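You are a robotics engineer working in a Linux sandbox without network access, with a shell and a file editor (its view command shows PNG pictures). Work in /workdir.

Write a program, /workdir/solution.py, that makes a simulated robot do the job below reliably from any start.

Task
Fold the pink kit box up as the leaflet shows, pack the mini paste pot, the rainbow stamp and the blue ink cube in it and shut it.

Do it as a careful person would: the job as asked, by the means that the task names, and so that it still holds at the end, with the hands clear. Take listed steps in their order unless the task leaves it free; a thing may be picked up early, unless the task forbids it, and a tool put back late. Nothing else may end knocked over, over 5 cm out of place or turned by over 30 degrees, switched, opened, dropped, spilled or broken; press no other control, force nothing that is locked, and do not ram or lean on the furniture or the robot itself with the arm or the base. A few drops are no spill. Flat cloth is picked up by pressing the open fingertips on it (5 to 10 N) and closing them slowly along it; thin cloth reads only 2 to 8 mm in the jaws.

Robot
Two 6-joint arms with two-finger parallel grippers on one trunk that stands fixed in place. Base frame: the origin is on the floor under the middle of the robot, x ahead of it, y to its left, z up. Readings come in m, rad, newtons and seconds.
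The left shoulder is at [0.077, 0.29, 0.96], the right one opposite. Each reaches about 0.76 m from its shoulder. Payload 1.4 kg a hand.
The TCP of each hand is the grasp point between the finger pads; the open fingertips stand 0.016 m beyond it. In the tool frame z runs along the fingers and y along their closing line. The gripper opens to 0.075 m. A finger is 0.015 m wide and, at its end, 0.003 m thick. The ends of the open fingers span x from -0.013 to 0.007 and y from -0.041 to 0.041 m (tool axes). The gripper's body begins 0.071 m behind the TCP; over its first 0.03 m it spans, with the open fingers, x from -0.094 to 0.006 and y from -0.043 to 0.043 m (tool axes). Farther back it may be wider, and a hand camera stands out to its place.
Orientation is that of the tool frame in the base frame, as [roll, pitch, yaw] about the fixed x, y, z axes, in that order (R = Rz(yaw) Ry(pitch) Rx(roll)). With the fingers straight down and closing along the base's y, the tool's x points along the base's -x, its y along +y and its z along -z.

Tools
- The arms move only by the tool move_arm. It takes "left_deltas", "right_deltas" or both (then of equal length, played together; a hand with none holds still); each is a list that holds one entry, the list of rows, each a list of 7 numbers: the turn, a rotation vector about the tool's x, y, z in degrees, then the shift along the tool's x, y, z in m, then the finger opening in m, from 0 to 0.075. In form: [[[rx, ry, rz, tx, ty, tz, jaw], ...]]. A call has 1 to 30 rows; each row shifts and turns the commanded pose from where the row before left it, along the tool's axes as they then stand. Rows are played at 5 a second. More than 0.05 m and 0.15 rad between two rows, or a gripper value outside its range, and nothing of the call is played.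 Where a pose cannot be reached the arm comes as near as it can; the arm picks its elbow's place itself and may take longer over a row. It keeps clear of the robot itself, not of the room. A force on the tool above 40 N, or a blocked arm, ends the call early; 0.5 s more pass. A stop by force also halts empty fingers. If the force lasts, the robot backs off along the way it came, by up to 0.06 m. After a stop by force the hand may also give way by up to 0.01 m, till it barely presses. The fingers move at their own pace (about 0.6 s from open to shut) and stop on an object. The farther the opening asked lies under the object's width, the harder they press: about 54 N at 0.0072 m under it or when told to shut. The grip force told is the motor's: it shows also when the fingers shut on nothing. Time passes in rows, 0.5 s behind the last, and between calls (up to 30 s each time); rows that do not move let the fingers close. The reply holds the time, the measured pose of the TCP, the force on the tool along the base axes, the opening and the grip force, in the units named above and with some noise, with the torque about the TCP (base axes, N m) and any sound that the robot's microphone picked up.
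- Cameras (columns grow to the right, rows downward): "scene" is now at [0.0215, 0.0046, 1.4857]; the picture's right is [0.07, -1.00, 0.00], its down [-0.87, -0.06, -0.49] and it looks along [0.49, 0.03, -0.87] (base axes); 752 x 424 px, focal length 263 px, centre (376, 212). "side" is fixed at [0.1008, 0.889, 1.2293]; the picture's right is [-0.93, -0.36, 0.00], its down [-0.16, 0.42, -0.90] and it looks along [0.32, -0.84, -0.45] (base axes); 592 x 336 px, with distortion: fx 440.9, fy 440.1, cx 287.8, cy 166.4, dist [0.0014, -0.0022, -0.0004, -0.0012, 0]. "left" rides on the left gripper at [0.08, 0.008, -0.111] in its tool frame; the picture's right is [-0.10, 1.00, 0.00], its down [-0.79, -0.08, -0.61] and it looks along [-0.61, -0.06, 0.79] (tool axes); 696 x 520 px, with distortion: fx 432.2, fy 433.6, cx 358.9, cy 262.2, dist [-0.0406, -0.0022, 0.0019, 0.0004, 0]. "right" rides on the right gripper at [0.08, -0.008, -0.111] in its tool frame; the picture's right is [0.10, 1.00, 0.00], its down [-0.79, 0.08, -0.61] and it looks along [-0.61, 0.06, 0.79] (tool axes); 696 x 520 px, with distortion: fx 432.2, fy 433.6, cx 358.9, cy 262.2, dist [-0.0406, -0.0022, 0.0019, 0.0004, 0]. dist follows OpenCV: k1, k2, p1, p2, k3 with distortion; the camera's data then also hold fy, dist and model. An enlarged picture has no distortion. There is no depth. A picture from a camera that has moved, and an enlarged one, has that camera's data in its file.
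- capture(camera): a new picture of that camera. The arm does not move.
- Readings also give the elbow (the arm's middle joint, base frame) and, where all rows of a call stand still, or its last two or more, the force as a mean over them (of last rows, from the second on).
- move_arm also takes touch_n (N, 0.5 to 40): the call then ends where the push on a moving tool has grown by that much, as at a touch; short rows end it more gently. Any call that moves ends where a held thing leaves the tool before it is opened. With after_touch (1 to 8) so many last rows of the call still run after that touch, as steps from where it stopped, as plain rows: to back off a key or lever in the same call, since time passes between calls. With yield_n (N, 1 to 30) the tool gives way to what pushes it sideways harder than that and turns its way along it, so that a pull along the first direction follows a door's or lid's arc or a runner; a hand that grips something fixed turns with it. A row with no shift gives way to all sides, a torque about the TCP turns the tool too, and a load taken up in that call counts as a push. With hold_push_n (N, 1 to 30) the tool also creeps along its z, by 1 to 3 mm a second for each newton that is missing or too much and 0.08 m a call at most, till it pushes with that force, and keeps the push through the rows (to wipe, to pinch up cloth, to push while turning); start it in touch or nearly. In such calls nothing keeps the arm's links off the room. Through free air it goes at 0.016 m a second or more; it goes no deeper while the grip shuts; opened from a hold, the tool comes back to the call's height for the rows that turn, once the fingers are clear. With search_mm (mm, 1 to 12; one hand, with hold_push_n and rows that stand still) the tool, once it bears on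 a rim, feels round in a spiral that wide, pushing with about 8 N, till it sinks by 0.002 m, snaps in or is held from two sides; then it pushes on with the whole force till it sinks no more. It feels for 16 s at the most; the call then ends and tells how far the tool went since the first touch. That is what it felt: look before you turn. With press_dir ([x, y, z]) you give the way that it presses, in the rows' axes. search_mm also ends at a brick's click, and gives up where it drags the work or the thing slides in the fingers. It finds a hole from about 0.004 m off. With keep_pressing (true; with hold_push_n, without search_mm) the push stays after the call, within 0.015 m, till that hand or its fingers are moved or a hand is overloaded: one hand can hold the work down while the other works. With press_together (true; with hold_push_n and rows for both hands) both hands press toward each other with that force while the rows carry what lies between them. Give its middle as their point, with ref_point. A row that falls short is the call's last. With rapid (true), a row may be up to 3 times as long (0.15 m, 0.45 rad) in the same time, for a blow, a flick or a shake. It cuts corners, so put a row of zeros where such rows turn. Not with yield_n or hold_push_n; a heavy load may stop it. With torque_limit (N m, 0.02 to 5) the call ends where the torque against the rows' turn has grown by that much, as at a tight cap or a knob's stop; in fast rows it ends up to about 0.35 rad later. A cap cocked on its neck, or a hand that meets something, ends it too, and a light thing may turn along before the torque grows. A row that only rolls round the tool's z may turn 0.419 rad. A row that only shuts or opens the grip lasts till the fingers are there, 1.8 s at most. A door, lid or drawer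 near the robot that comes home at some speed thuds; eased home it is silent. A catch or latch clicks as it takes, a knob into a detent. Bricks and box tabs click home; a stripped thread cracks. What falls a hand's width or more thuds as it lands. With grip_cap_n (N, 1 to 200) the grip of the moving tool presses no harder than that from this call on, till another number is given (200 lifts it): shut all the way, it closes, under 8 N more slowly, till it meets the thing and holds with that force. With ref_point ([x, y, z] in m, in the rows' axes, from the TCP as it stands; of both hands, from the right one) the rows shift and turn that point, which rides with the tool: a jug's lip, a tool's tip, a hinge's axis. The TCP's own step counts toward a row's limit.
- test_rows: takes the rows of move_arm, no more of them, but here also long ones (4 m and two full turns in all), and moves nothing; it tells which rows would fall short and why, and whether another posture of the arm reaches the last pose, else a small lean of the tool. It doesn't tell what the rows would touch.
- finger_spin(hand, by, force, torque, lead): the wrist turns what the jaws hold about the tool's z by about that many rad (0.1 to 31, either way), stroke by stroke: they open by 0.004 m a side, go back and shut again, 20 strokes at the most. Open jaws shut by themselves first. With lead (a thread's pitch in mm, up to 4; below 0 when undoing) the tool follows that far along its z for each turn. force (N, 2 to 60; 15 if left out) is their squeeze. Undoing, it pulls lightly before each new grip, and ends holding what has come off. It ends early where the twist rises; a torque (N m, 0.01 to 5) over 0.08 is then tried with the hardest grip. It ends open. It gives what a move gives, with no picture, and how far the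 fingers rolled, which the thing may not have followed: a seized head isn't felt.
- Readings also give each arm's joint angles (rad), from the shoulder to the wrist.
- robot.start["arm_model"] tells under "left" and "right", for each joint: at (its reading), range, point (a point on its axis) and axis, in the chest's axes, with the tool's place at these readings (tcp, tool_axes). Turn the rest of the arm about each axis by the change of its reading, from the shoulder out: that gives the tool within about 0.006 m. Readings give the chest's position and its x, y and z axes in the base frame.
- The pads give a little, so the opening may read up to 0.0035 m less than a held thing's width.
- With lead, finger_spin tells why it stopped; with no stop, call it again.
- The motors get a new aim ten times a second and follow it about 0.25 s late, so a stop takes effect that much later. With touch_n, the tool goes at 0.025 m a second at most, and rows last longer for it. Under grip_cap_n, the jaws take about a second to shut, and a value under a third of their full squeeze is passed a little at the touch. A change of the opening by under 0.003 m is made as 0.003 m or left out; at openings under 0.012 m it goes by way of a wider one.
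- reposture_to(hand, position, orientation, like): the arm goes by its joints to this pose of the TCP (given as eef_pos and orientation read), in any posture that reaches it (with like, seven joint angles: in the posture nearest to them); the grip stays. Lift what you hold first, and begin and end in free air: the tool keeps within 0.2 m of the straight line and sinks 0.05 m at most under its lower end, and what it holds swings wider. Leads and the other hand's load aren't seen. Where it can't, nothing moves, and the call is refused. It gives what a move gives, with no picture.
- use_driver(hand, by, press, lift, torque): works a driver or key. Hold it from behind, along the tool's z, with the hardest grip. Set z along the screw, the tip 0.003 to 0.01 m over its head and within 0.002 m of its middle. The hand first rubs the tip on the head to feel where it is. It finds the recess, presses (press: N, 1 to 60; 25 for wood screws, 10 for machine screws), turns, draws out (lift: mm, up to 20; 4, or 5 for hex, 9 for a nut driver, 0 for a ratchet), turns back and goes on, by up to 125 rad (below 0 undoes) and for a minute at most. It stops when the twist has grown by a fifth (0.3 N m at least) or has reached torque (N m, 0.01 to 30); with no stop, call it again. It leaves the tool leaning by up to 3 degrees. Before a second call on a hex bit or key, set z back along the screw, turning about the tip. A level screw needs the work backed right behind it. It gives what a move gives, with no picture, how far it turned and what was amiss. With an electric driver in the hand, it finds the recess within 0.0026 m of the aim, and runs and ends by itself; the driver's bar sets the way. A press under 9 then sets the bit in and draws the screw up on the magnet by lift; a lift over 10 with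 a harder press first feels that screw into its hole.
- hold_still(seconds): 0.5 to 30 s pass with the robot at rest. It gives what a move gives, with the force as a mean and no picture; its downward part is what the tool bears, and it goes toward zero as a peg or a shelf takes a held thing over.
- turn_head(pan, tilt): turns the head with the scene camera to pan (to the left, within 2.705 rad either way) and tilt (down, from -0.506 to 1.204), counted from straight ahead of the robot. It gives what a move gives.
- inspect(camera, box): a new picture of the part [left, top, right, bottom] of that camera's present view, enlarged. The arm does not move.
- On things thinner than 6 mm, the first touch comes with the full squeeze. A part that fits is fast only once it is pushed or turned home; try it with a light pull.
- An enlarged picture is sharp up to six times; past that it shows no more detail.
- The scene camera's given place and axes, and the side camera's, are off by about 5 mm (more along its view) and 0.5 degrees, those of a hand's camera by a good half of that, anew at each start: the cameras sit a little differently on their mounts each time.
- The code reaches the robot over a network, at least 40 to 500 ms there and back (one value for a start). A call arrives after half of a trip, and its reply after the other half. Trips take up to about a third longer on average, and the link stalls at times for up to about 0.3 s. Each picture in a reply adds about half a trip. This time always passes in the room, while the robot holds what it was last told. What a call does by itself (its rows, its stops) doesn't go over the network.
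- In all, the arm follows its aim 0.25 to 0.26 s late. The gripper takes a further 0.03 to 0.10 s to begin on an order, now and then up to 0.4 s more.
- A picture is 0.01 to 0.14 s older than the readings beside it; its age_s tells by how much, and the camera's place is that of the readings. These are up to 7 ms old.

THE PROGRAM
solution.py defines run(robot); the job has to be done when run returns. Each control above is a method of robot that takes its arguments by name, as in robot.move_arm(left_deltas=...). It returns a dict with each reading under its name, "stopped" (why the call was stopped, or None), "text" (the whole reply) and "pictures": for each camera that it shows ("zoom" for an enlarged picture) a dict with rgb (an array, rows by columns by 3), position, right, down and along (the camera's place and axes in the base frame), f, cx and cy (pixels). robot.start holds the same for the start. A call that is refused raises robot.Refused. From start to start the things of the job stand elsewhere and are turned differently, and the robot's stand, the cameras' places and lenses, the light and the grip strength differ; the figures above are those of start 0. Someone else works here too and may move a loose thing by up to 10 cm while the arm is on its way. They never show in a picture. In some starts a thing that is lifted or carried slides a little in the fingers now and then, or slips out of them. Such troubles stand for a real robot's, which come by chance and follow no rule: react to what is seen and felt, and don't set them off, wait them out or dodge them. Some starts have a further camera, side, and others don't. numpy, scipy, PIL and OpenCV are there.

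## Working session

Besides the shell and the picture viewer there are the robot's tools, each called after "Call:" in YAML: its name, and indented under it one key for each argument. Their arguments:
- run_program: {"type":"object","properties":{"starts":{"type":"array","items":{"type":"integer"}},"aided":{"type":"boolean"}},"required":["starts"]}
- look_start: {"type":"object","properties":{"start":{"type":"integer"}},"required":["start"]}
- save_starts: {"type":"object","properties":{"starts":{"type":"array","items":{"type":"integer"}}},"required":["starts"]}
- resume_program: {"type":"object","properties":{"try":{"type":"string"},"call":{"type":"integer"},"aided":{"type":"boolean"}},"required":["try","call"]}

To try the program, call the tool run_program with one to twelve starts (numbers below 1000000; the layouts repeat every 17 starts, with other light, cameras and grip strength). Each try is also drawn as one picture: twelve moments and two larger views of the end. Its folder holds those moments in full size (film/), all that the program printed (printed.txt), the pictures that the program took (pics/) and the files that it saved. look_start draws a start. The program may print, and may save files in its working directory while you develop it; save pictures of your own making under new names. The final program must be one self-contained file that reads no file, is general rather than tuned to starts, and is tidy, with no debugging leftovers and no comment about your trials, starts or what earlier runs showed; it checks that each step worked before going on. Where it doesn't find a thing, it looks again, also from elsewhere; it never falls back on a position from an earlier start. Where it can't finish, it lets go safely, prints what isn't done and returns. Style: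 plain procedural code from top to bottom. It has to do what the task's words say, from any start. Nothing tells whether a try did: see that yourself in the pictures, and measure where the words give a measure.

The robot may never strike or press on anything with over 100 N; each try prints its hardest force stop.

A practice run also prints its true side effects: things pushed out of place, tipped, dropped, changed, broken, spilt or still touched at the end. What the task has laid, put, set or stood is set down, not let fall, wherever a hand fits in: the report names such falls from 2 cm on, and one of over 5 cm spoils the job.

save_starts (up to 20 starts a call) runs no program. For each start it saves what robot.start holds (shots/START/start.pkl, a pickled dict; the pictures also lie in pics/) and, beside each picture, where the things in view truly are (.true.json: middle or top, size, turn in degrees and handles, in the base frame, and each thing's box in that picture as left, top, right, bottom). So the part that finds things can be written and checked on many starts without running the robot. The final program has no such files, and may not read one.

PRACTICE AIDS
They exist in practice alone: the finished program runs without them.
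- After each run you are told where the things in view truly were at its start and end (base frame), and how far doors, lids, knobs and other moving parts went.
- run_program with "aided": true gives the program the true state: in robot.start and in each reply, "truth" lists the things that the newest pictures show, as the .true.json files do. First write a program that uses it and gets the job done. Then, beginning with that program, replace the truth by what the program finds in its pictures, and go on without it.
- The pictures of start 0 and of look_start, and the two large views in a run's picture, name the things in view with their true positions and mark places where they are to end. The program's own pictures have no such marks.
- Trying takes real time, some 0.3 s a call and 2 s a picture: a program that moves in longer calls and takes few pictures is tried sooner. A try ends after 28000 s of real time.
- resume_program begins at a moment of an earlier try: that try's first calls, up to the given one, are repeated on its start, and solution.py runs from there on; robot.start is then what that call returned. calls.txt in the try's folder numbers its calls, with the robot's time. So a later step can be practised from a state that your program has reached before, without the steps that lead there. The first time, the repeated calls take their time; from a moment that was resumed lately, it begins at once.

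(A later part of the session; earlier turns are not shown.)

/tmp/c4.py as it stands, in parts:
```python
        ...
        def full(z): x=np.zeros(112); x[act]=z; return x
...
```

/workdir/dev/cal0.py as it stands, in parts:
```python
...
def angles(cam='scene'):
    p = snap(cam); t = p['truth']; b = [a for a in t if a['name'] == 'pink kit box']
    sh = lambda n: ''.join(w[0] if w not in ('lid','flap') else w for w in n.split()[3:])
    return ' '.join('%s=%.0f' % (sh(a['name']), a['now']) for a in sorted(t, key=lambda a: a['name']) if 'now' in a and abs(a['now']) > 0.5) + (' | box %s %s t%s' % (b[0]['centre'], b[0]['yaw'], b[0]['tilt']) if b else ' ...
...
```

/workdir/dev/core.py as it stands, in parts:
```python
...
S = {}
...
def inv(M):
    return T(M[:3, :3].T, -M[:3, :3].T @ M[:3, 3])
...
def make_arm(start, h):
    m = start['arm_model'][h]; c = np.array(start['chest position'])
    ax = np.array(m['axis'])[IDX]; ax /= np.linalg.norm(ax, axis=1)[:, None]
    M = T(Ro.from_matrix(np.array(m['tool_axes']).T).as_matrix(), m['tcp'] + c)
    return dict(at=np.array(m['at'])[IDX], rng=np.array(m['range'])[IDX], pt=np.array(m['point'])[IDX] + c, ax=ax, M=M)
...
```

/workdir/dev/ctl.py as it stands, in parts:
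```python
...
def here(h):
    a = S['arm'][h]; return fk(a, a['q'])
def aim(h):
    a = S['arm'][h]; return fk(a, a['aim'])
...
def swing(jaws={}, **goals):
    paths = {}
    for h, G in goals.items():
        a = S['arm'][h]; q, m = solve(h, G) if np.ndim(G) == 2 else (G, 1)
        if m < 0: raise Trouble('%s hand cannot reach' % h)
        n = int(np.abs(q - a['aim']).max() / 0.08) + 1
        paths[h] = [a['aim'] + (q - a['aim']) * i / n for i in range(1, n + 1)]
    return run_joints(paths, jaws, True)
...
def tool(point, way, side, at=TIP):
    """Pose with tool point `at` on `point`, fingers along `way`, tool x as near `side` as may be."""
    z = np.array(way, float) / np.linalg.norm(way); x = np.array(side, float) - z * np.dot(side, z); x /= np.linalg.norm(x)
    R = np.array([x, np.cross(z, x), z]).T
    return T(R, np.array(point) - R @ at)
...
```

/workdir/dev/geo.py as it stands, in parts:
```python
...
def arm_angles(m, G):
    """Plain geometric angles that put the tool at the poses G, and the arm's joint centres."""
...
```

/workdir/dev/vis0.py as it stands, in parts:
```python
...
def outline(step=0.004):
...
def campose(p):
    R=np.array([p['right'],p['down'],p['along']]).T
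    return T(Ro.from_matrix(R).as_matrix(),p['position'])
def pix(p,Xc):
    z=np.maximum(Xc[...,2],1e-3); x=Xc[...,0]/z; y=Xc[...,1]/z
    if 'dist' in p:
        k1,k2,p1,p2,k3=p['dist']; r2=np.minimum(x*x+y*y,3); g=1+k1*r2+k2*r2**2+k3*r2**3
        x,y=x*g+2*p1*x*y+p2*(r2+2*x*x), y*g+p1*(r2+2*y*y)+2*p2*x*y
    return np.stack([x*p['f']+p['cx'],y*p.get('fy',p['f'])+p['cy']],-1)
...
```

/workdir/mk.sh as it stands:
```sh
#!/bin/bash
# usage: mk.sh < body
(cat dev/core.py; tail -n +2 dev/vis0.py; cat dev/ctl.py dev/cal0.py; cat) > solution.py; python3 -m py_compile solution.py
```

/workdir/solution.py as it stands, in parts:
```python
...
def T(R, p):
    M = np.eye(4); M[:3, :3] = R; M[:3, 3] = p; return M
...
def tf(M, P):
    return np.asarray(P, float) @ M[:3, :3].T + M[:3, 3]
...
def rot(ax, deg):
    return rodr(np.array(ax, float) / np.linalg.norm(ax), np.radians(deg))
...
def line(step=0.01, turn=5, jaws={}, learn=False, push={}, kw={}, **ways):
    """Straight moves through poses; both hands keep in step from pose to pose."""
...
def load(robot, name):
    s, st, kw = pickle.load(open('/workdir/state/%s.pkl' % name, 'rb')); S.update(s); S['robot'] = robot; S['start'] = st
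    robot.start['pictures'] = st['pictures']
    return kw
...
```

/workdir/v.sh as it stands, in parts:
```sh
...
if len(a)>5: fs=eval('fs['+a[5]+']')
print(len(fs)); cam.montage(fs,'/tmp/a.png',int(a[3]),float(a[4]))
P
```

View /workdir/start0/pics/000_scene.png

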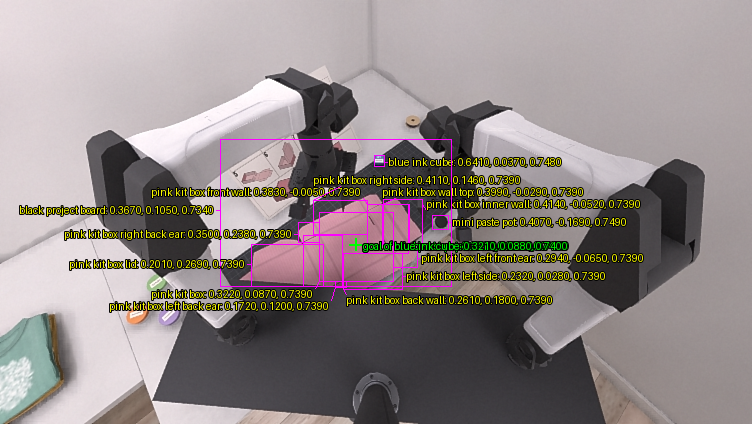

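View /workdir/start0/pics/000_side.png

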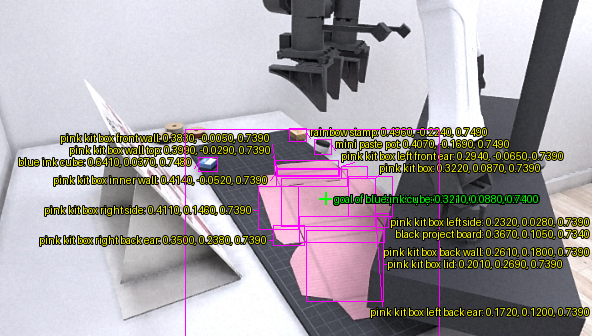

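```bash
cd /workdir && cat shots/0/pics/000_scene.true.json | python3 -c "
import json,sys
d=json.load(sys.stdin)
for a in (d if isinstance(d,list) else d.get('things',d)): print(a)
" | cut -c1-260; ls runs/026_start15 runs/026_start15/pics | head -40; cat solution.py | tail -40
```

```text
{'name': 'pink kit box', 'centre': [0.322, 0.087, 0.739], 'size': [0.162, 0.169, 0.002], 'yaw': 34.0, 'tilt': 0, 'foot_top_z': [0.738, 0.74], 'box': [319, 212, 393, 281]}
{'name': 'mini paste pot', 'centre': [0.407, -0.169, 0.749], 'size': [0.04, 0.04, 0.028], 'yaw': -32.0, 'tilt': 19, 'foot_top_z': [0.728, 0.77], 'box': [432, 215, 448, 229]}
{'name': 'pink kit box inside', 'top': [0.321, 0.088, 0.74], 'size': [0.136, 0.136], 'yaw': 34.0}
{'name': 'rainbow stamp', 'centre': [0.496, -0.224, 0.749], 'size': [0.045, 0.035, 0.022], 'yaw': 139.0, 'tilt': 0, 'foot_top_z': [0.738, 0.76]}
{'name': 'blue ink cube', 'centre': [0.641, 0.037, 0.748], 'size': [0.035, 0.035, 0.02], 'yaw': -88.0, 'tilt': 0, 'foot_top_z': [0.738, 0.758], 'box': [374, 155, 384, 166]}
{'name': 'pink kit box left front ear', 'centre': [0.294, -0.065, 0.739], 'handles': [[0.316, -0.078, 0.739]], 'moves': 'turns', 'axis': [-0.83, -0.55, 0.0], 'pivot': [0.278, -0.041, 0.739], 'now': -0.0, 'shut_open': [90.0, 0.0], 'box': [393, 245, 417, 267]}
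{'name': 'pink kit box inner wall', 'centre': [0.414, -0.052, 0.739], 'handles': [[0.424, -0.067, 0.739]], 'moves': 'turns', 'axis': [-0.83, -0.55, 0.0], 'pivot': [0.4, -0.031, 0.739], 'now': 0.0, 'shut_open': [90.0, 0.0], 'box': [383, 199, 422, 243]}
{'name': 'pink kit box wall top', 'centre': [0.399, -0.029, 0.739], 'moves': 'turns', 'axis': [-0.83, -0.55, 0.0], 'pivot': [0.397, -0.027, 0.739], 'now': 0.0, 'shut_open': [90.0, 0.0], 'box': [382, 204, 409, 244]}
{'name': 'pink kit box front wall', 'centre': [0.383, -0.005, 0.739], 'moves': 'turns', 'axis': [-0.83, -0.55, 0.0], 'pivot': [0.368, 0.017, 0.739], 'now': -0.0, 'shut_open': [90.0, 0.0], 'box': [367, 204, 408, 253]}
{'name': 'pink kit box back wall', 'centre': [0.261, 0.18, 0.739], 'moves': 'turns', 'axis': [0.83, 0.55, 0.0], 'pivot': [0.275, 0.158, 0.739], 'now': -0.0, 'shut_open': [90.0, 0.0], 'box': [303, 235, 342, 286]}
{'name': 'black project board', 'centre': [0.367, 0.105, 0.734], 'size': [0.8, 0.32, 0.008], 'yaw': -44.0, 'tilt': 0, 'foot_top_z': [0.73, 0.738], 'box': [220, 139, 451, 286]}
{'name': 'pink kit box right side', 'centre': [0.411, 0.146, 0.739], 'moves': 'turns', 'axis': [0.55, -0.83, 0.0], 'pivot': [0.389, 0.132, 0.739], 'now': -0.0, 'shut_open': [90.0, 0.0], 'box': [313, 200, 367, 234]}
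{'name': 'pink kit box right back ear', 'centre': [0.35, 0.238, 0.739], 'handles': [[0.335, 0.253, 0.739]], 'moves': 'turns', 'axis': [0.83, 0.55, 0.0], 'pivot': [0.366, 0.215, 0.739], 'now': 0.0, 'shut_open': [90.0, 0.0], 'box': [298, 222, 319, 242]}
{'name': 'pink kit box left side', 'centre': [0.232, 0.028, 0.739], 'moves': 'turns', 'axis': [-0.55, 0.83, 0.0], 'pivot': [0.254, 0.042, 0.739], 'now': -0.0, 'shut_open': [90.0, 0.0], 'box': [343, 253, 402, 289]}
{'name': 'pink kit box left back ear', 'centre': [0.172, 0.12, 0.739], 'handles': [[0.169, 0.143, 0.739]], 'moves': 'turns', 'axis': [0.83, 0.55, 0.0], 'pivot': [0.187, 0.096, 0.739], 'now': 0.0, 'shut_open': [90.0, 0.0], 'box': [335, 281, 346, 287]}
{'name': 'pink kit box lid', 'centre': [0.201, 0.269, 0.739], 'moves': 'turns', 'axis': [0.83, 0.55, 0.0], 'pivot': [0.246, 0.201, 0.739], 'now': 0.0, 'shut_open': [90.0, 0.0], 'box': [251, 244, 323, 286]}
runs/026_start15:
calls.txt
film
film.png
pics
printed.txt
solution.py

runs/026_start15/pics:
088_scene.json
088_scene.png
093_scene.json
093_scene.png
095_scene.json
095_scene.png
097_scene.json
097_scene.png
099_scene.json
099_scene.png
101_scene.json
101_scene.png
103_scene.json
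103_scene.png
105_scene.json
105_scene.png
107_scene.json
107_scene.png
109_scene.json
109_scene.png
111_scene.json
111_scene.png
113_scene.json
113_scene.png
115_scene.json
115_scene.png
117_scene.json
117_scene.png
119_scene.json
119_scene.png
121_scene.json
    z = least_squares(lambda z: np.r_[f(z), z], np.zeros(18), loss='soft_l1', f_scale=2, max_nfev=30).x; x = z * pr; G = base(x)
    a.update(at=m['at'] - x[:6], pt=tf(G, m['pt']), ax=m['ax'] @ G[:3, :3].T, M=G @ m['M'], mount=T(Rv(x[6:9]), x[9:12]), x=x)
    return f(z)
def angles(cam='scene'):
    p = snap(cam); t = p['truth']; b = [a for a in t if a['name'] == 'pink kit box']
    sh = lambda n: ''.join(w[0] if w not in ('lid','flap') else w for w in n.split()[3:])
    return ' '.join('%s=%.0f' % (sh(a['name']), a['now']) for a in sorted(t, key=lambda a: a['name']) if 'now' in a and abs(a['now']) > 0.5) + (' | box %s %s t%s' % (b[0]['centre'], b[0]['yaw'], b[0]['tilt']) if b else '')
def zoom(cam, P, half):
    p = S['robot'].start['pictures'][cam]; Xc = tf(inv(campose(p)), P); u, v = pix(p, Xc)
    hh = half / Xc[2] * p['f']; h, w = p['rgb'].shape[:2]; hw = hh * w / h; S['calls'] = S.get('calls', 0) + 1
    return S['robot'].inspect(camera=cam, box=[int(max(0, u - hw)), int(max(0, v - hh)), int(min(w, u + hw)), int(min(h, v + hh))])
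def save(name, **kw):
    pickle.dump(({k: v for k, v in S.items() if k != 'robot'}, S['robot'].start if 'start' not in S else S['start'], kw), open('/workdir/state/%s.pkl' % name, 'wb')); print('saved', name, 'at call', S['calls'])
def load(robot, name):
    s, st, kw = pickle.load(open('/workdir/state/%s.pkl' % name, 'rb')); S.update(s); S['robot'] = robot; S['start'] = st
    robot.start['pictures'] = st['pictures']
    return kw
def rep(B, h, at=TIP, tag=''):
    print(tag, (tf(inv(B) @ here(h), at) * 1e3).round(1), (miss(h) * 1e3).round(1), force(h).round(1), angles().split('|')[0])
def run(robot):
    B = load(robot, 's15wedge')['B']; R = B[:3, :3]; h = 'left'
    line(right=aim('right'), push={'right': [0, 0, -15]})
    P = lambda x, z, l=0.1: tool(tf(B, [x, 0.04, z]), R @ [l, 0, -1], R @ Y)
    def A(t):
        r = np.radians(t); d = min(0.007 + t * 0.0002, 0.018); l = 0.1 + min(0.25, t / 100)
        if t < 70: return P(-0.081 - 0.052 * np.cos(r) - 0.002 + d * l, 0.052 * np.sin(r) - d, l)
        return P(-0.081 - 0.036 * np.cos(r) - 0.002, 0.036 * np.sin(r), l)
    line(left=[P(-0.14, 0.02), P(-0.14, -0.007)], step=0.004)
    line(left=A(0), step=0.003, push={h: [2, 0, 0]})
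    line(left=[A(0)] * 3, push={h: [6, 0, 0]}); rep(B, h, tag=0)
    for t in (10, 20, 30, 40):
        line(left=[A(t - 5), A(t)], step=0.002, push={h: [6 - max(0, t - 20) * 0.1, 0, min(2, t / 10)]}); rep(B, h, tag=t)
    last = 40
    for t in (55, 70, 90, 110, 130, 150):
        r = np.radians(t)
        line(left=[A(u) for u in np.linspace(last, t, 8)], step=0.004, push={h: [3 * np.sin(r), 0, 3 * np.cos(r)]}); rep(B, h, tag=t)
        last = max(20, t - 70)
        line(left=[A(u) for u in np.linspace(t, last, 8)], step=0.008); rep(B, h, tag='back %d' % last)
    line(left=shift(aim(h), [-0.01, 0, 0.05]), step=0.008); print(angles())
    robot.hold_still(seconds=20); print(angles())
```

```bash
cd /workdir && cat > /tmp/lay.py <<'E'
import sys,glob,json; sys.path.insert(0,'dev')
from vis0 import *
ims=[]; names=set()
for s in range(17):
    t={}
    for f in glob.glob('shots/%d/pics/*.true.json'%s):
        d=json.load(open(f))
        for a in (d if isinstance(d,list) else d.get('things')): t[a['name']]=a
    im=np.full((330,250,3),255,np.uint8); P=lambda p:np.int32(np.c_[np.atleast_2d(p)[:,0]*280,165-(np.atleast_2d(p)[:,1]-.1)*280])
    for n,a in t.items():
        if n.startswith('pink') or 'size' not in a or 'centre' not in a: continue
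        names.add(n)
        c=np.array([[1,1,0],[1,-1,0],[-1,-1,0],[-1,1,0]])*a['size']/2@rot(Z,a['yaw']).T+a['centre']
        cv2.polylines(im,[P(c)],True,(0,0,0) if 'board' in n else (255,0,0) if n.split()[-1] in('pot','stamp','cube') else (0,150,0))
    b=t['pink kit box']; B=T(rot(Z,b['yaw']),b['centre'])
    for p in P(tf(B,outline()[0])): im[np.clip(p[1],0,329),np.clip(p[0],0,249)]=(200,0,255)
    cv2.line(im,(42,0),(42,330),(150,150,150))
    for y in(.3,-.3): cv2.circle(im,tuple(P([.06,y])[0].tolist()),int(.47*280),(0,200,255))
    cv2.putText(im,str(s),(3,15),0,.5,(0,0,0)); im[:,0]=0; im[0]=0; ims.append(im)
ims.append(ims[0]*0+255)
cv2.imwrite('/tmp/a.png',np.vstack([np.hstack(ims[i:i+6]) for i in(0,6,12)])); print(names)
E
python3 /tmp/lay.py; for r in 013 014 015 016 017; do echo "== $r"; sed -n '/^def run(/,$p' runs/${r}_start15/solution.py | cut -c1-200 | head -22; done | tail -60
```

```text
{'black project board', 'mini paste pot', 'rainbow stamp', 'blue ink cube', 'red ribbon reel'}
    for way, side, jaw, dz in (([0,0,-1], -X, 0.0, 0.008), ([0,0,-1], -X, 0.06, 0.012), ([0.5,0,-1], -X, 0.0, 0.012), ([0,0,-1], -X, 0.0, 0.025)):
        Gh = tool(tf(B, [0, 0.04, 0]), way, side); print(way, jaw, dz)
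        swing(left=shift(Gh, [0, 0, .04]), jaws={'left': jaw})
        line(left=shift(Gh, [0, 0, -dz]), step=0.005); rep(B, 'left')
        line(left=shift(Gh, [-0.035, 0, -dz]), step=0.005); rep(B, 'left')
        line(left=shift(Gh, [-0.035, 0, .03]), step=0.01)
== 014
def run(robot):
    B = load(robot, 's15cal')['B']; R = B[:3, :3]; h = 'left'; a = S['arm'][h]; S['log'] = []
    rng = np.random.default_rng(1)
    Gh = tool(tf(B, [0.13, 0.2, -0.001]), [0.2, -0.1, -1], -X)
    Gh = tool(tf(B, [0.0, 0.04, 0]), [0.2, -0.1, -1], -X)
    swing(left=shift(Gh, [0, 0, .04]), jaws={'left': 0.05})
    line(left=shift(Gh, [0, 0, -0.02]), step=0.005)
    q0 = a['cmd'].copy()
    for k in range(24):
        d = np.radians(rng.uniform(-1, 1, 6) * [1.0, 1.5, 1.5, 3, 3, 5])
        send({h: [(q0 + d, 0.05)] * 4})
    line(left=shift(Gh, [0, 0, 0.03]), step=0.005); rep(B, h)
    pickle.dump((S['log'], a['nom']), open('log.pkl', 'wb'))
== 015
def run(robot):
    B = load(robot, 's15cal')['B']; R = B[:3, :3]; h = 'left'
    Gh = tool(tf(B, [0, 0.04, 0]), -Z, -X)
    swing(left=shift(Gh, [0, 0, .04]), jaws={'left': 0.06})
    line(left=Gh, step=0.005)
    line(left=Gh, push={h: [0, 0, -6]}); rep(B, h)
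    for k, f in enumerate((1, 2, 3, 4, 5)):
        line(left=shift(Gh, [-0.01 * (k + 1), 0, 0]), step=0.003, push={h: [-f, 0, -6]}); rep(B, h, tag=f)
== 016
def run(robot):
    B = load(robot, 's15cal')['B']; R = B[:3, :3]; h = 'left'
    Gh = tool(tf(B, [0.0, -0.06, 0]), R @ [0.2, 0.5, -0.85], R @ [-0.2, -0.5, 0])
    swing(right=shift(Gh, [0, 0, .04]), jaws={'right': 0.0})
    line(right=Gh, step=0.005); line(right=Gh, push={'right': [0, 0, -12]}); rep(B, 'right')
    save('s15hold', B=B)
    g = 0.04
    for lean, N in ((12, 4), (30, 4)):
        l = np.radians(lean); way = R @ [np.sin(l), 0, -np.cos(l)]; print(lean, N)
        G = tool(tf(B, [-0.142, 0.04, 0]), way, R @ Y); at = np.array([0.001, -np.sign(G[:3, 1] @ R[:, 0]) * g / 2, 0.016])
        P = lambda x, z: tool(tf(B, [x, 0.04, z]), way, R @ Y, at=at)
        swing(left=P(-0.142, 0.03), jaws={'left': g})
        line(left=P(-0.142, 0), step=0.005); line(left=P(-0.142, -0.001), push={h: [0, 0, -3]}); rep(B, h, at)
        line(left=P(-0.1335, -0.001), step=0.002, push={h: R @ [2, 0, -3]}); rep(B, h, at)
        line(left=P(-0.1335, -0.001), push={h: R @ [2 + N, 0, -3]}); rep(B, h, at)
        zoom('side', tf(B, [-0.133, 0.04, 0]), 0.03)
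        for z in (0.001, 0.004, 0.008, 0.015):
            line(left=P(-0.081 - np.sqrt(0.0525 ** 2 - z * z), z), step=0.001, push={h: R @ [N, 0, 0.5]}); rep(B, h, at, z)
        line(left=P(-0.145, 0.03))
== 017
def run(robot):
    B = load(robot, 's15cal')['B']; R = B[:3, :3]; h = 'left'
    P = lambda x, z: tool(tf(B, [x, 0.05, z]), R @ [0.3, 0, -1], R @ -X)
    swing(left=P(0.148, 0.03), jaws={'left': 0.075})
    line(left=P(0.148, 0), step=0.005); line(left=P(0.148, -0.001), push={h: [0, 0, -4]}); rep(B, h)
    for x in (0.125, 0.10, 0.08):
        line(left=P(x, -0.001), step=0.003, push={h: R @ [-3, 0, -4]}); rep(B, h)
    snap(h)
    line(left=P(0.085, 0)); line(left=P(0.085, 0.04)); rep(B, h)
    save('s15slid', B=boxtruth(dict(truth=snap('scene')['truth'])))
```

View /tmp/a.png

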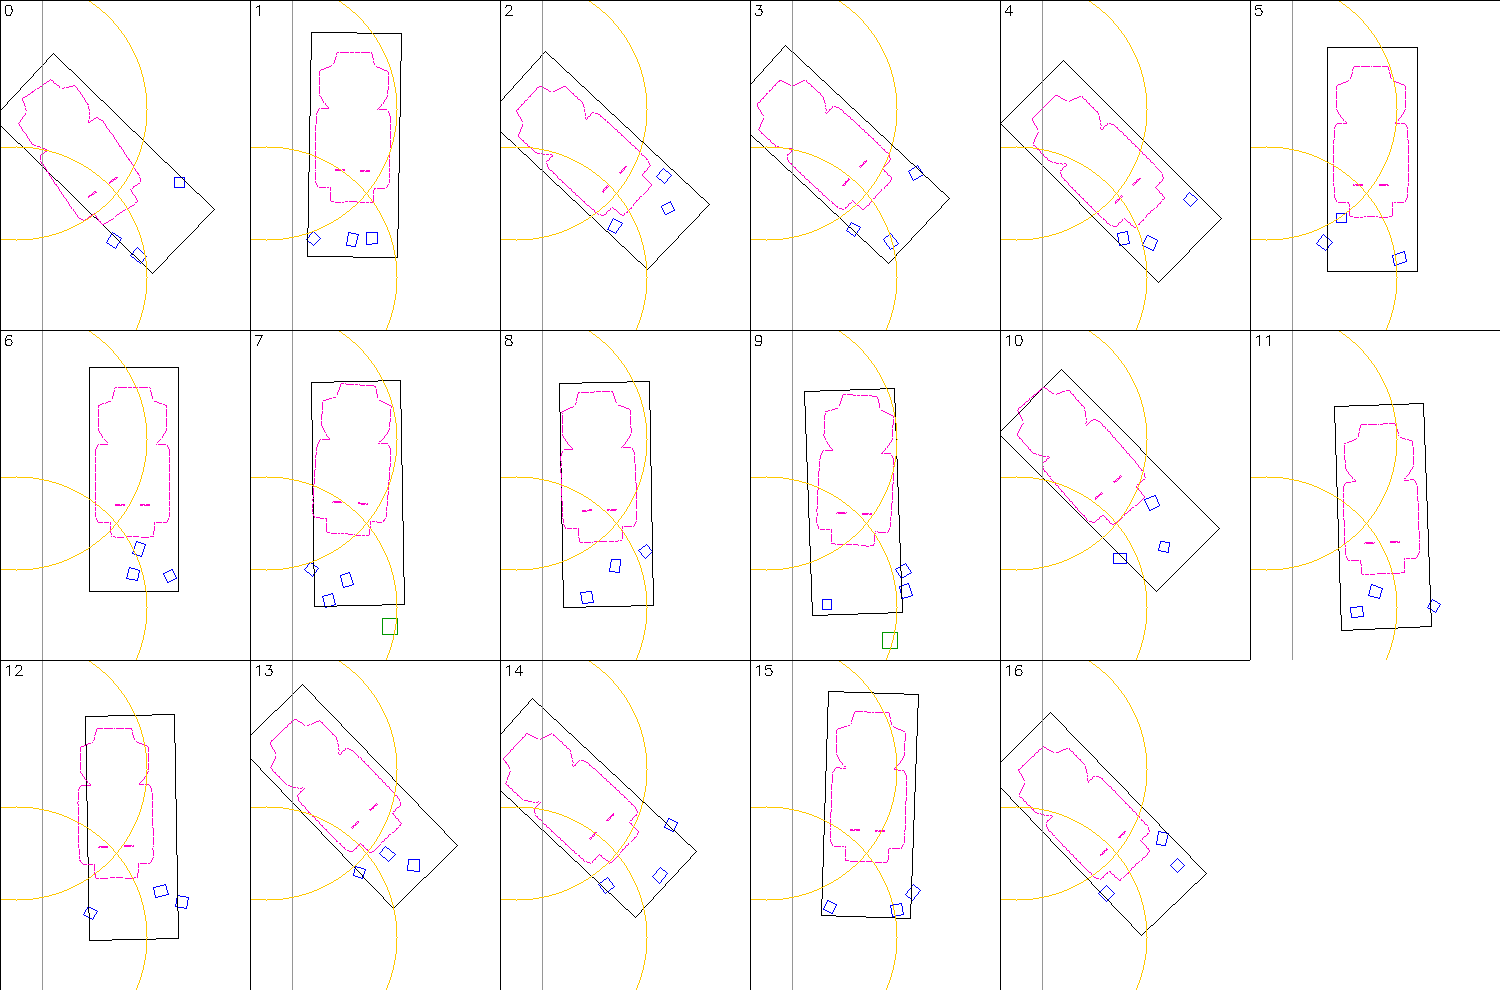

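```bash
cd /workdir && cut -c1-170 runs/016_start15/printed.txt; cut -c1-170 runs/026_start15/printed.txt | head -12; ls state; ls runs/016_start15/pics
```

```text
 [ -0.1 -61.6   1.4] [-0.1 -0.3  0.2  0.3 -0.  -0.2]  
saved s15hold at call 41
12 4
 [-144.4   40.9   -1.9] [-0.   0.2  0.1  0.3 -0.2 -0.1]  
 [-129.5   36.     0. ] [ 0.2  0.2 -0.8  0.1 -0.2 -0.2]  
 [-105.9   27.6    5.5] [ 0.1  0.1 -1.8 -3.4  1.2 -1.3]  
0.001 [-99.7  26.2  11.9] [-0.3 -0.6 -2.  -3.9  1.3 -1.7]  
0.004 [-99.6  26.8  13.3] [-0.4 -0.3 -1.9 -4.3  1.2 -1.8]  
0.008 [-99.5  26.9  17.3] [-0.4 -0.3 -1.8 -4.4  1.2 -1.8]  
0.015 [-98.6  27.1  25.5] [-0.2 -0.5 -1.8 -4.1  1.4 -1.5]  
30 4
 [-143.3   41.8   -1.3] [-0.1 -0.1  0.3 -0.1  0.1  0.2]  
 [-142.    43.5   -0.9] [ 0.9 -0.8  0.1  2.9  0.2  0. ]  
 [-109.4   21.3    9.2] [ 0.2  0.1 -1.7 -4.1  0.7 -0.7]  
0.001 [-106.6   23.7   14.1] [-0.3 -0.4 -1.8 -3.9  1.  -1.4]  
0.004 [-107.4   24.3   16.2] [-0.3 -0.2 -1.7 -4.   1.  -1.6]  
0.008 [-106.6   26.6   20.4] [-0.7 -0.2 -1.4 -4.3  1.  -1.8]  
0.015 [-105.3   27.1   27.8] [-0.6 -0.3 -1.4 -4.2  1.1 -1.8]  
0 [-132.4   40.8   -7.5] [ 2.   0.8 -0.5] [ 5.  -0.8  3.3]  
10 [-130.2   41.9   -1.1] [ 2.3  1.8 -1.1] [ 2.7 -1.5 10.3] ls=7 
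20 [-128.3   42.1    5.9] [ 0.3  2.1 -0.9] [ 3.7 -1.1  7.7] ls=14 
30 [-126.5   42.3   11.5] [-2.9  2.4 -1.5] [ 5.8  0.4 -0.1] ls=21 
40 [-123.9   42.2   16.2] [-6.2  2.4 -2.2] [ 5.9  0.4 -0.5] ls=27 
55 [-121.9   42.7   19.8] [-15.3   3.3  -4.8] [ 6.3  1.1 -1.4] ls=31 
back 20 [-130.3   43.3    5.8] [-1.7  3.4 -1. ] [-2.6 -1.5  7.5] ls=13 
70 [-117.9   44.4   26.6] [-22.4   5.2  -7.2] [ 8.   1.  -2.2] ls=39 
back 20 [-129.2   43.6    5.9] [-0.5  3.6 -0.9] [-4.1 -2.5 12.3] ls=17 
90 [-116.    43.8   25.6] [-32.8   4.9 -10.4] [10.4  2.1 -6.3] ls=40 
back 20 [-128.    42.3    6.4] [ 0.7  2.3 -0.3] [-2.7 -2.2  8.6] ls=19 
110 [-113.4   46.2   19. ] [-42.5   7.6 -14.8] [9.1 1.2 0.7] ls=33 
coldata.pkl
s15cal.pkl
s15hold.pkl
s15slid.pkl
s15wedge.pkl
s5cal.pkl
s8b.pkl
s8cal.pkl
s8hold.pkl
056_scene.json
056_scene.png
061_scene.json
061_scene.png
063_scene.json
063_scene.png
065_scene.json
065_scene.png
066_zoom.json
066_zoom.png
068_scene.json
068_scene.png
070_scene.json
070_scene.png
072_scene.json
072_scene.png
074_scene.json
074_scene.png
079_scene.json
079_scene.png
081_scene.json
081_scene.png
083_scene.json
083_scene.png
084_zoom.json
084_zoom.png
086_scene.json
086_scene.png
088_scene.json
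088_scene.png
090_scene.json
090_scene.png
092_scene.json
092_scene.png
```

```bash
cd /workdir && ./mk.sh <<'E'
def run(robot):
    B = load(robot, 's15hold')['B']; R = B[:3, :3]; h = 'left'; g = 0.03
    a = S['arm']['right']; a['push'] = np.array([0, 0, -12.]); line(right=aim('right'), push={'right': [0, 0, -20]})
    for lean, N, side in ((-8, 3, Y), (-8, 6, Y), (2, 3, Y), (2, 6, Y), (-2, 6, Y)):
        l = np.radians(lean); way = R @ [np.sin(l), 0, -np.cos(l)]
        G = tool(tf(B, [-0.142, 0.04, 0]), way, R @ side); at = np.array([0.001, -np.sign(G[:3, 1] @ R[:, 0]) * g / 2, 0.016])
        if lean < 0: at = np.array([0.001, -np.sign(G[:3, 1] @ R[:, 0]) * 0.003, 0.016])
        P = lambda x, z: tool(tf(B, [x, 0.04, z]), way, R @ side, at=at)
        gg = g if lean > 0 else 0.0
        try:
            if lean > 0: P = lambda x, z: tool(tf(B, [x, 0.04, z]), R @ [np.sin(l + .06), 0, -np.cos(l + .06)], R @ side, at=at)
            else:
                way = R @ [np.sin(-l + .1), 0, -np.cos(l)]; at = np.array([0.001, np.sign(G[:3, 1] @ R[:, 0]) * 0.003, 0.016])
            swing(left=P(-0.145, 0.03), jaws={'left': gg})
            line(left=P(-0.145, 0), step=0.005); line(left=P(-0.145, -0.001), push={h: [0, 0, -5]})
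            line(left=P(-0.1335, -0.001), step=0.002, push={h: R @ [3, 0, -5]})
            line(left=[P(-0.1335, -0.001)] * 3, push={h: R @ [N + 1, 0, -3]}); out = [(tf(inv(B) @ here(h), at) * 1e3).round(1)]
            line(left=[P(-0.081 - np.sqrt(0.0525 ** 2 - z * z), z) for z in (0.001, 0.002, 0.004, 0.006, 0.008, 0.012)], step=0.002, push={h: R @ [N, 0, 1]})
            print(lean, N, out[0], (tf(inv(B) @ here(h), at) * 1e3).round(1), angles())
            line(left=P(-0.145, 0.03))
        except Trouble as e: print(e)
E
```

```text
(no output)
```

Call:
resume_program:
  try: "016_start15"
  call: 41
  aided: true

```text
start 15: the program ran to its end; ended at 170 s after 41 calls; force stops 0; side effects: kit box is still touched; picture: runs/027_start15/film.png
truly, at the start (base frame, m): pink kit box middle [0.423, 0.161, 0.739], turned -2.0 degrees; mini paste pot middle [0.526, -0.204, 0.752], turned -79.0 degrees; pink kit box inside top [0.423, 0.162, 0.74], turned -2.0 degrees; rainbow stamp middle [0.582, -0.141, 0.747], turned 49.0 degrees; blue ink cube middle [0.287, -0.193, 0.748], turned -24.0 degrees; pink kit box left side middle [0.316, 0.166, 0.739], turned to -0.0 degrees (shut 90.0, open 0.0); black project board middle [0.428, 0.172, 0.734], turned -92.0 degrees; pink kit box left front ear middle [0.311, 0.054, 0.739], turned to -0.0 degrees (shut 90.0, open 0.0); pink kit box left back ear middle [0.321, 0.275, 0.739], turned to 0.0 degrees (shut 90.0, open 0.0); pink kit box front wall middle [0.418, 0.05, 0.739], turned to -0.0 degrees (shut 90.0, open 0.0); pink kit box back wall middle [0.427, 0.272, 0.739], turned to -0.0 degrees (shut 90.0, open 0.0); pink kit box wall top middle [0.417, 0.022, 0.739], turned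 to -0.0 degrees (shut 90.0, open 0.0); pink kit box right side middle [0.53, 0.156, 0.739], turned to -0.0 degrees (shut 90.0, open 0.0); pink kit box inner wall middle [0.415, -0.006, 0.739], turned to -0.0 degrees (shut 90.0, open 0.0); pink kit box right front ear middle [0.525, 0.045, 0.739], turned to -0.0 degrees (shut 90.0, open 0.0); pink kit box right back ear middle [0.534, 0.266, 0.739], turned to 0.0 degrees (shut 90.0, open 0.0)
truly, at the end (base frame, m): pink kit box middle [0.424, 0.162, 0.739], turned -3.0 degrees; mini paste pot middle [0.526, -0.204, 0.752], turned -79.0 degrees; pink kit box inside top [0.424, 0.163, 0.74], turned -3.0 degrees; rainbow stamp middle [0.582, -0.141, 0.747], turned 49.0 degrees; blue ink cube middle [0.287, -0.193, 0.748], turned -24.0 degrees; pink kit box front wall middle [0.419, 0.051, 0.739], turned to 0.0 degrees (shut 90.0, open 0.0); pink kit box wall top middle [0.418, 0.023, 0.739], turned to -0.0 degrees (shut 90.0, open 0.0); pink kit box left side middle [0.317, 0.167, 0.739], turned to 0.0 degrees (shut 90.0, open 0.0); black project board middle [0.428, 0.172, 0.734], turned -92.0 degrees; pink kit box left back ear middle [0.322, 0.277, 0.739], turned to 0.0 degrees (shut 90.0, open 0.0); pink kit box inner wall middle [0.416, -0.005, 0.739], turned to -0.0 degrees (shut 90.0, open 0.0); pink kit box left front ear middle [0.312, 0.055, 0.739], turned to 0.0 degrees (shut 90.0, open 0.0); pink kit box right front ear middle [0.526, 0.046, 0.739], turned to 0.0 degrees (shut 90.0, open 0.0); pink kit box right side middle [0.531, 0.157, 0.739], turned to 0.0 degrees (shut 90.0, open 0.0); pink kit box back wall middle [0.429, 0.272, 0.739], turned to 0.0 degrees (shut 90.0, open 0.0); pink kit box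 left lid wing middle [0.336, 0.387, 0.739], turned to 0.0 degrees (shut 90.0, open 0.0)
truly, parts that move: pink kit box left side turns from 90 (shut) to 0 (open) degrees: -0 at the start, -0 to 0.3 on the way, 0 at the end; pink kit box left front ear turns from 90 (shut) to 0 (open) degrees: -0 at the start, -0 to -0 on the way, 0 at the end; pink kit box left back ear turns from 90 (shut) to 0 (open) degrees: 0 at the start, 0 to 0 on the way, 0 at the end; pink kit box front wall turns from 90 (shut) to 0 (open) degrees: -0 at the start, -0 to -0 on the way, 0 at the end; pink kit box back wall turns from 90 (shut) to 0 (open) degrees: -0 at the start, -0 to -0 on the way, 0 at the end; pink kit box wall top turns from 90 (shut) to 0 (open) degrees: -0 at the start, -0 to -0 on the way, -0 at the end; pink kit box right side turns from 90 (shut) to 0 (open) degrees: -0 at the start, -0 to -0 on the way, 0 at the end; pink kit box inner wall turns from 90 (shut) to 0 (open) degrees: -0 at the start, -0 to -0 on the way, -0 at the end
-8 3 [-119.9   30.6    2.8] [-107.8   27.8   19.8]  | box [0.423, 0.161, 0.739] -2.0 t0
-8 6 [-101.5   23.3    9.6] [-86.8  21.8  31. ]  | box [0.423, 0.161, 0.739] -2.0 t0
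2 3 [-130.7   36.6   -2. ] [-106.3   30.8   17.3]  | box [0.423, 0.162, 0.739] -2.0 t0
2 6 [-128.7   38.9   -0.8] [-82.6  25.2  25.9]  | box [0.424, 0.162, 0.739] -3.0 t0
-2 6 [-92.   23.4   8.2] [-83.3  24.8  30. ]  | box [0.424, 0.162, 0.739] -3.0 t0
```

```bash
cd /workdir
python3 - <<'E'
import sys; sys.path.insert(0,'dev')
from core import *
exec(open('dev/geo.py').read())
st=pickle.load(open('shots/0/start.pkl','rb')); m=make_arm(st,'left')
ang,c,ax=arm_angles(m,m['M']); print(m['pt']); print(c); print(ax[4], m['M'][:3,3], np.degrees(m['rng']))
E
cat dev/cam.py dev/plot.py
```

```text
[[0.06   0.2999 0.9191]
 [0.0774 0.29   0.96  ]
 [0.1299 0.2601 1.217 ]
 [0.3489 0.1354 1.2277]
 [0.3841 0.1155 1.1542]
 [0.3499 0.1345 1.1184]]
[[0.0774 0.29   0.96  ]
 [0.1299 0.2601 1.217 ]
 [0.3489 0.1355 1.2276]
 [0.2967 0.1651 1.2269]
 [0.2976 0.1647 1.1527]
 [0.3497 0.135  1.1534]]
[ 0.869  -0.4946  0.0127] [0.3067 0.1326 0.9872] [[-148.0002  173.    ]
 [ -88.      118.0001]
 [   2.0002  175.0002]
 [ -88.       88.    ]
 [   2.0002  178.0002]
 [-118.0001  118.0001]]
import numpy as np, cv2, json
def load(png):
    j=json.load(open(png[:-4]+'.json')); j['rgb']=cv2.imread(png)[:,:,::-1].copy()
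    for k in ('position','right','down','along'): j[k]=np.array(j[k])
    return j
def project(p,X):
    Xc=(np.asarray(X)-p['position'])@np.array([p['right'],p['down'],p['along']]).T
    x=Xc[...,0]/Xc[...,2]; y=Xc[...,1]/Xc[...,2]
    if 'dist' in p:
        k1,k2,p1,p2,k3=p['dist']; r2=np.minimum(x*x+y*y,3); g=1+k1*r2+k2*r2**2+k3*r2**3
        x,y=x*g+2*p1*x*y+p2*(r2+2*x*x), y*g+p1*(r2+2*y*y)+2*p2*x*y
    return np.stack([x*p['f']+p['cx'],y*p.get('fy',p['f'])+p['cy']],-1)
def montage(files,out,cols=2,scale=1.0,labels=None):
    ims=[cv2.imread(f) if isinstance(f,str) else f for f in files]
    ims=[cv2.resize(i,None,fx=scale,fy=scale,interpolation=cv2.INTER_AREA) for i in ims]
    h=max(i.shape[0] for i in ims); w=max(i.shape[1] for i in ims)
    W=np.zeros((h*((len(ims)+cols-1)//cols),w*cols,3),np.uint8)
    for k,i in enumerate(ims):
        W[k//cols*h:k//cols*h+i.shape[0],k%cols*w:k%cols*w+i.shape[1]]=i
        t=labels[k] if labels else (files[k].split('/')[-1][:-4] if isinstance(files[k],str) else '')
        cv2.putText(W,t,(k%cols*w+3,k//cols*h+14),0,0.45,(0,0,255),1)
    cv2.imwrite(out,W)
import numpy as np, cv2
COL=[(200,0,0),(0,0,220),(0,150,0),(0,140,200),(150,0,150),(80,80,80)]
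def plot(series,title='',w=500,h=260):
    im=np.full((h,w,3),255,np.uint8)
    xs=np.concatenate([np.asarray(s[0],float) for s in series]); ys=np.concatenate([np.asarray(s[1],float) for s in series])
    x0,x1,y0,y1=xs.min(),xs.max()+1e-9,ys.min(),ys.max()+1e-9
    f=lambda x,y:(int(45+(x-x0)/(x1-x0)*(w-55)),int(h-20-(y-y0)/(y1-y0)*(h-40)))
    st=10**np.floor(np.log10((y1-y0)/2)); st*=1 if (y1-y0)/st<9 else 2
    for y in np.arange(np.ceil(y0/st)*st,y1,st):
        cv2.line(im,f(x0,y),f(x1,y),(225,225,225)); cv2.putText(im,'%.3g'%round(y,6),(2,f(x0,y)[1]+4),0,.35,(0,0,0))
    for x in np.linspace(x0,x1,5): cv2.putText(im,'%.3g'%x,(f(x,y0)[0]-10,h-5),0,.35,(0,0,0))
    for k,(x,y) in enumerate(series):
        P=np.array([f(a,b) for a,b in zip(x,y)]); cv2.polylines(im,[P],False,COL[k%6],1,cv2.LINE_AA)
        for p in P: cv2.circle(im,tuple(int(v) for v in p),1,COL[k%6],-1)
    cv2.putText(im,title,(50,13),0,.45,(0,0,0)); return im
```

```bash
cd /workdir && python3 - <<'E'
import sys,json,glob; sys.path.insert(0,'dev')
from vis0 import *
ims=[]
for s in (1,2,4,6,9,13):
    st=pickle.load(open('shots/%d/start.pkl'%s,'rb')); p=st['pictures']['scene']
    t={}
    for f in glob.glob('shots/%d/pics/*.true.json'%s):
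        for a in json.load(open(f)): t[a['name']]=a
    b=t['black project board']; D=T(rot(Z,b['yaw']+90),[*b['centre'][:2],.73])
    u,v=np.meshgrid(np.linspace(-.3,.5,320),np.linspace(.6,-.65,500))
    uv=pix(p,tf(inv(campose(p))@D,np.stack([u,v,0*u],-1))).astype(np.float32)
    im=cv2.remap(p['rgb'][...,::-1].copy(),uv[...,0],uv[...,1],cv2.INTER_LINEAR)
    for x in (.16,.2): cv2.line(im,(int((x+.3)*400),0),(int((x+.3)*400),500),(0,255,0))
    for y in (-.4,-.2,0,.2,.4): cv2.line(im,(184,int((.6-y)*400)),(200,int((.6-y)*400)),(0,0,255))
    ims.append(im)
cv2.imwrite('/tmp/a.png',np.hstack(ims))
E
```

```text
Traceback (most recent call last):
  File "<stdin>", line 8, in <module>
TypeError: string indices must be integers, not 'str'
```

View /tmp/a.png

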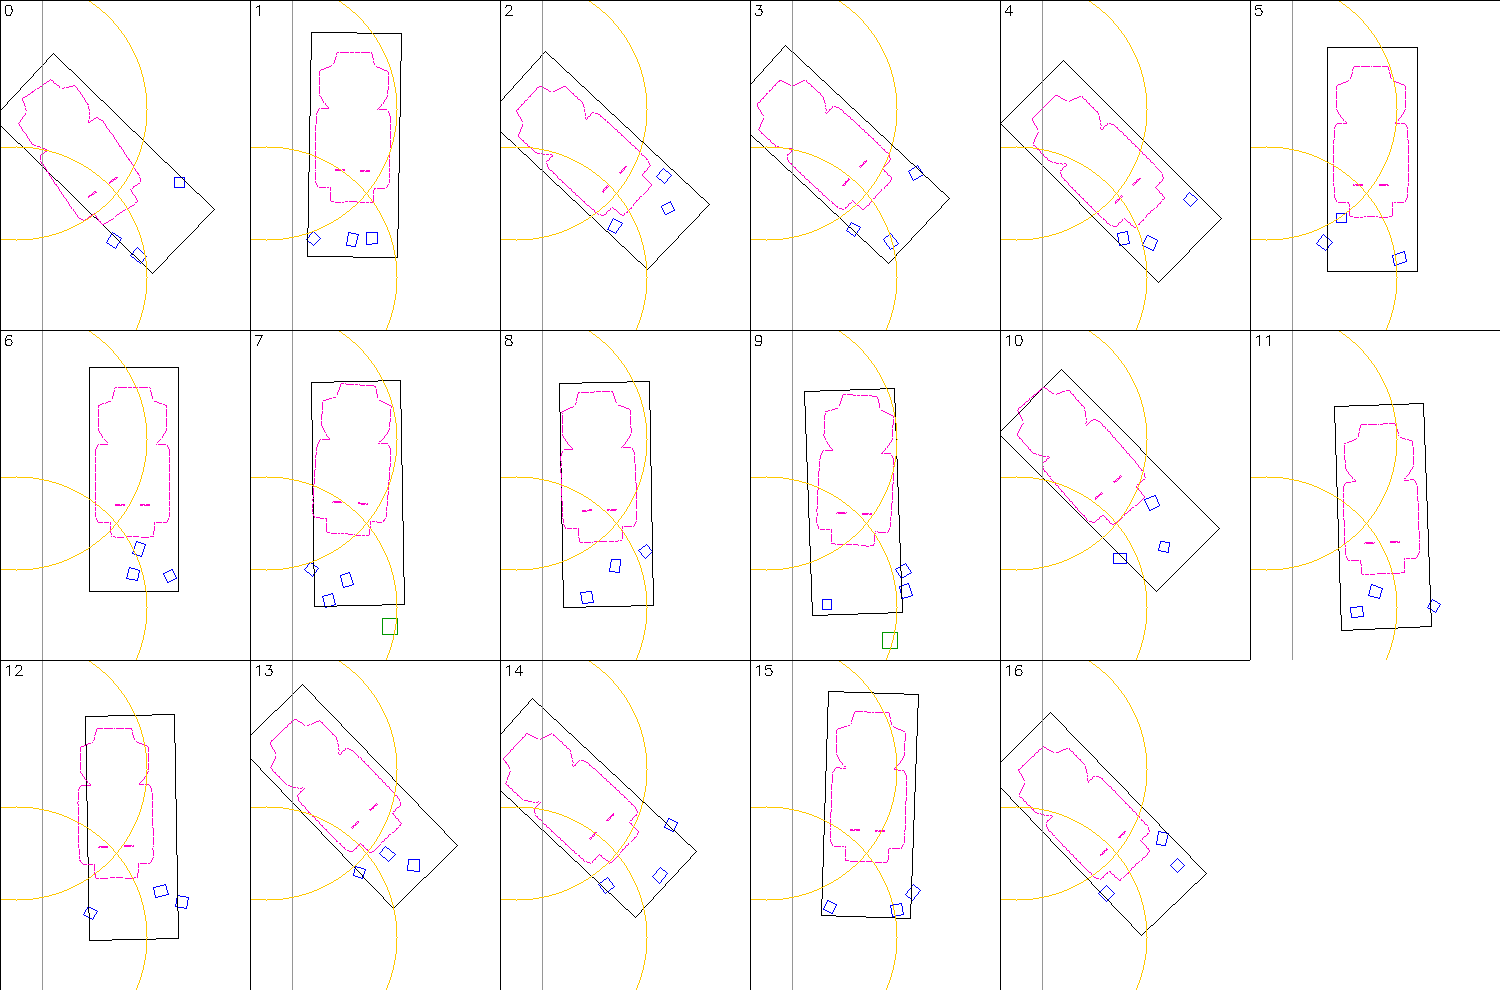

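```bash
cd /workdir && cat > dev/shots.py <<'E'
import json,glob,pickle
def truth(s):
    t={}
    for f in glob.glob('/workdir/shots/%d/pics/*.true.json'%s):
        d=json.load(open(f))
        for a in (d if isinstance(d,list) else d['things']): t[a['name']]=a
    return t
def start(s): return pickle.load(open('/workdir/shots/%d/start.pkl'%s,'rb'))
E
python3 - <<'E'
import sys,json,glob; sys.path.insert(0,'dev')
from vis0 import *
import shots
ims=[]
for s in (1,2,4,6,9,13):
    st=shots.start(s); p=st['pictures']['scene']; t=shots.truth(s)
    b=t['black project board']; D=T(rot(Z,b['yaw']+90),[*b['centre'][:2],.73])
    u,v=np.meshgrid(np.linspace(-.3,.5,320),np.linspace(.6,-.65,500))
    uv=pix(p,tf(inv(campose(p))@D,np.stack([u,v,0*u],-1))).astype(np.float32)
    im=cv2.remap(p['rgb'][...,::-1].copy(),uv[...,0],uv[...,1],cv2.INTER_LINEAR)
    for x in (.16,.2): cv2.line(im,(int((x+.3)*400),0),(int((x+.3)*400),500),(0,255,0))
    for y in (-.4,-.2,0,.2,.4): cv2.line(im,(184,int((.6-y)*400)),(200,int((.6-y)*400)),(0,0,255))
    ims.append(im)
cv2.imwrite('/tmp/a.png',np.hstack(ims))
E
```

```text
(no output)
```

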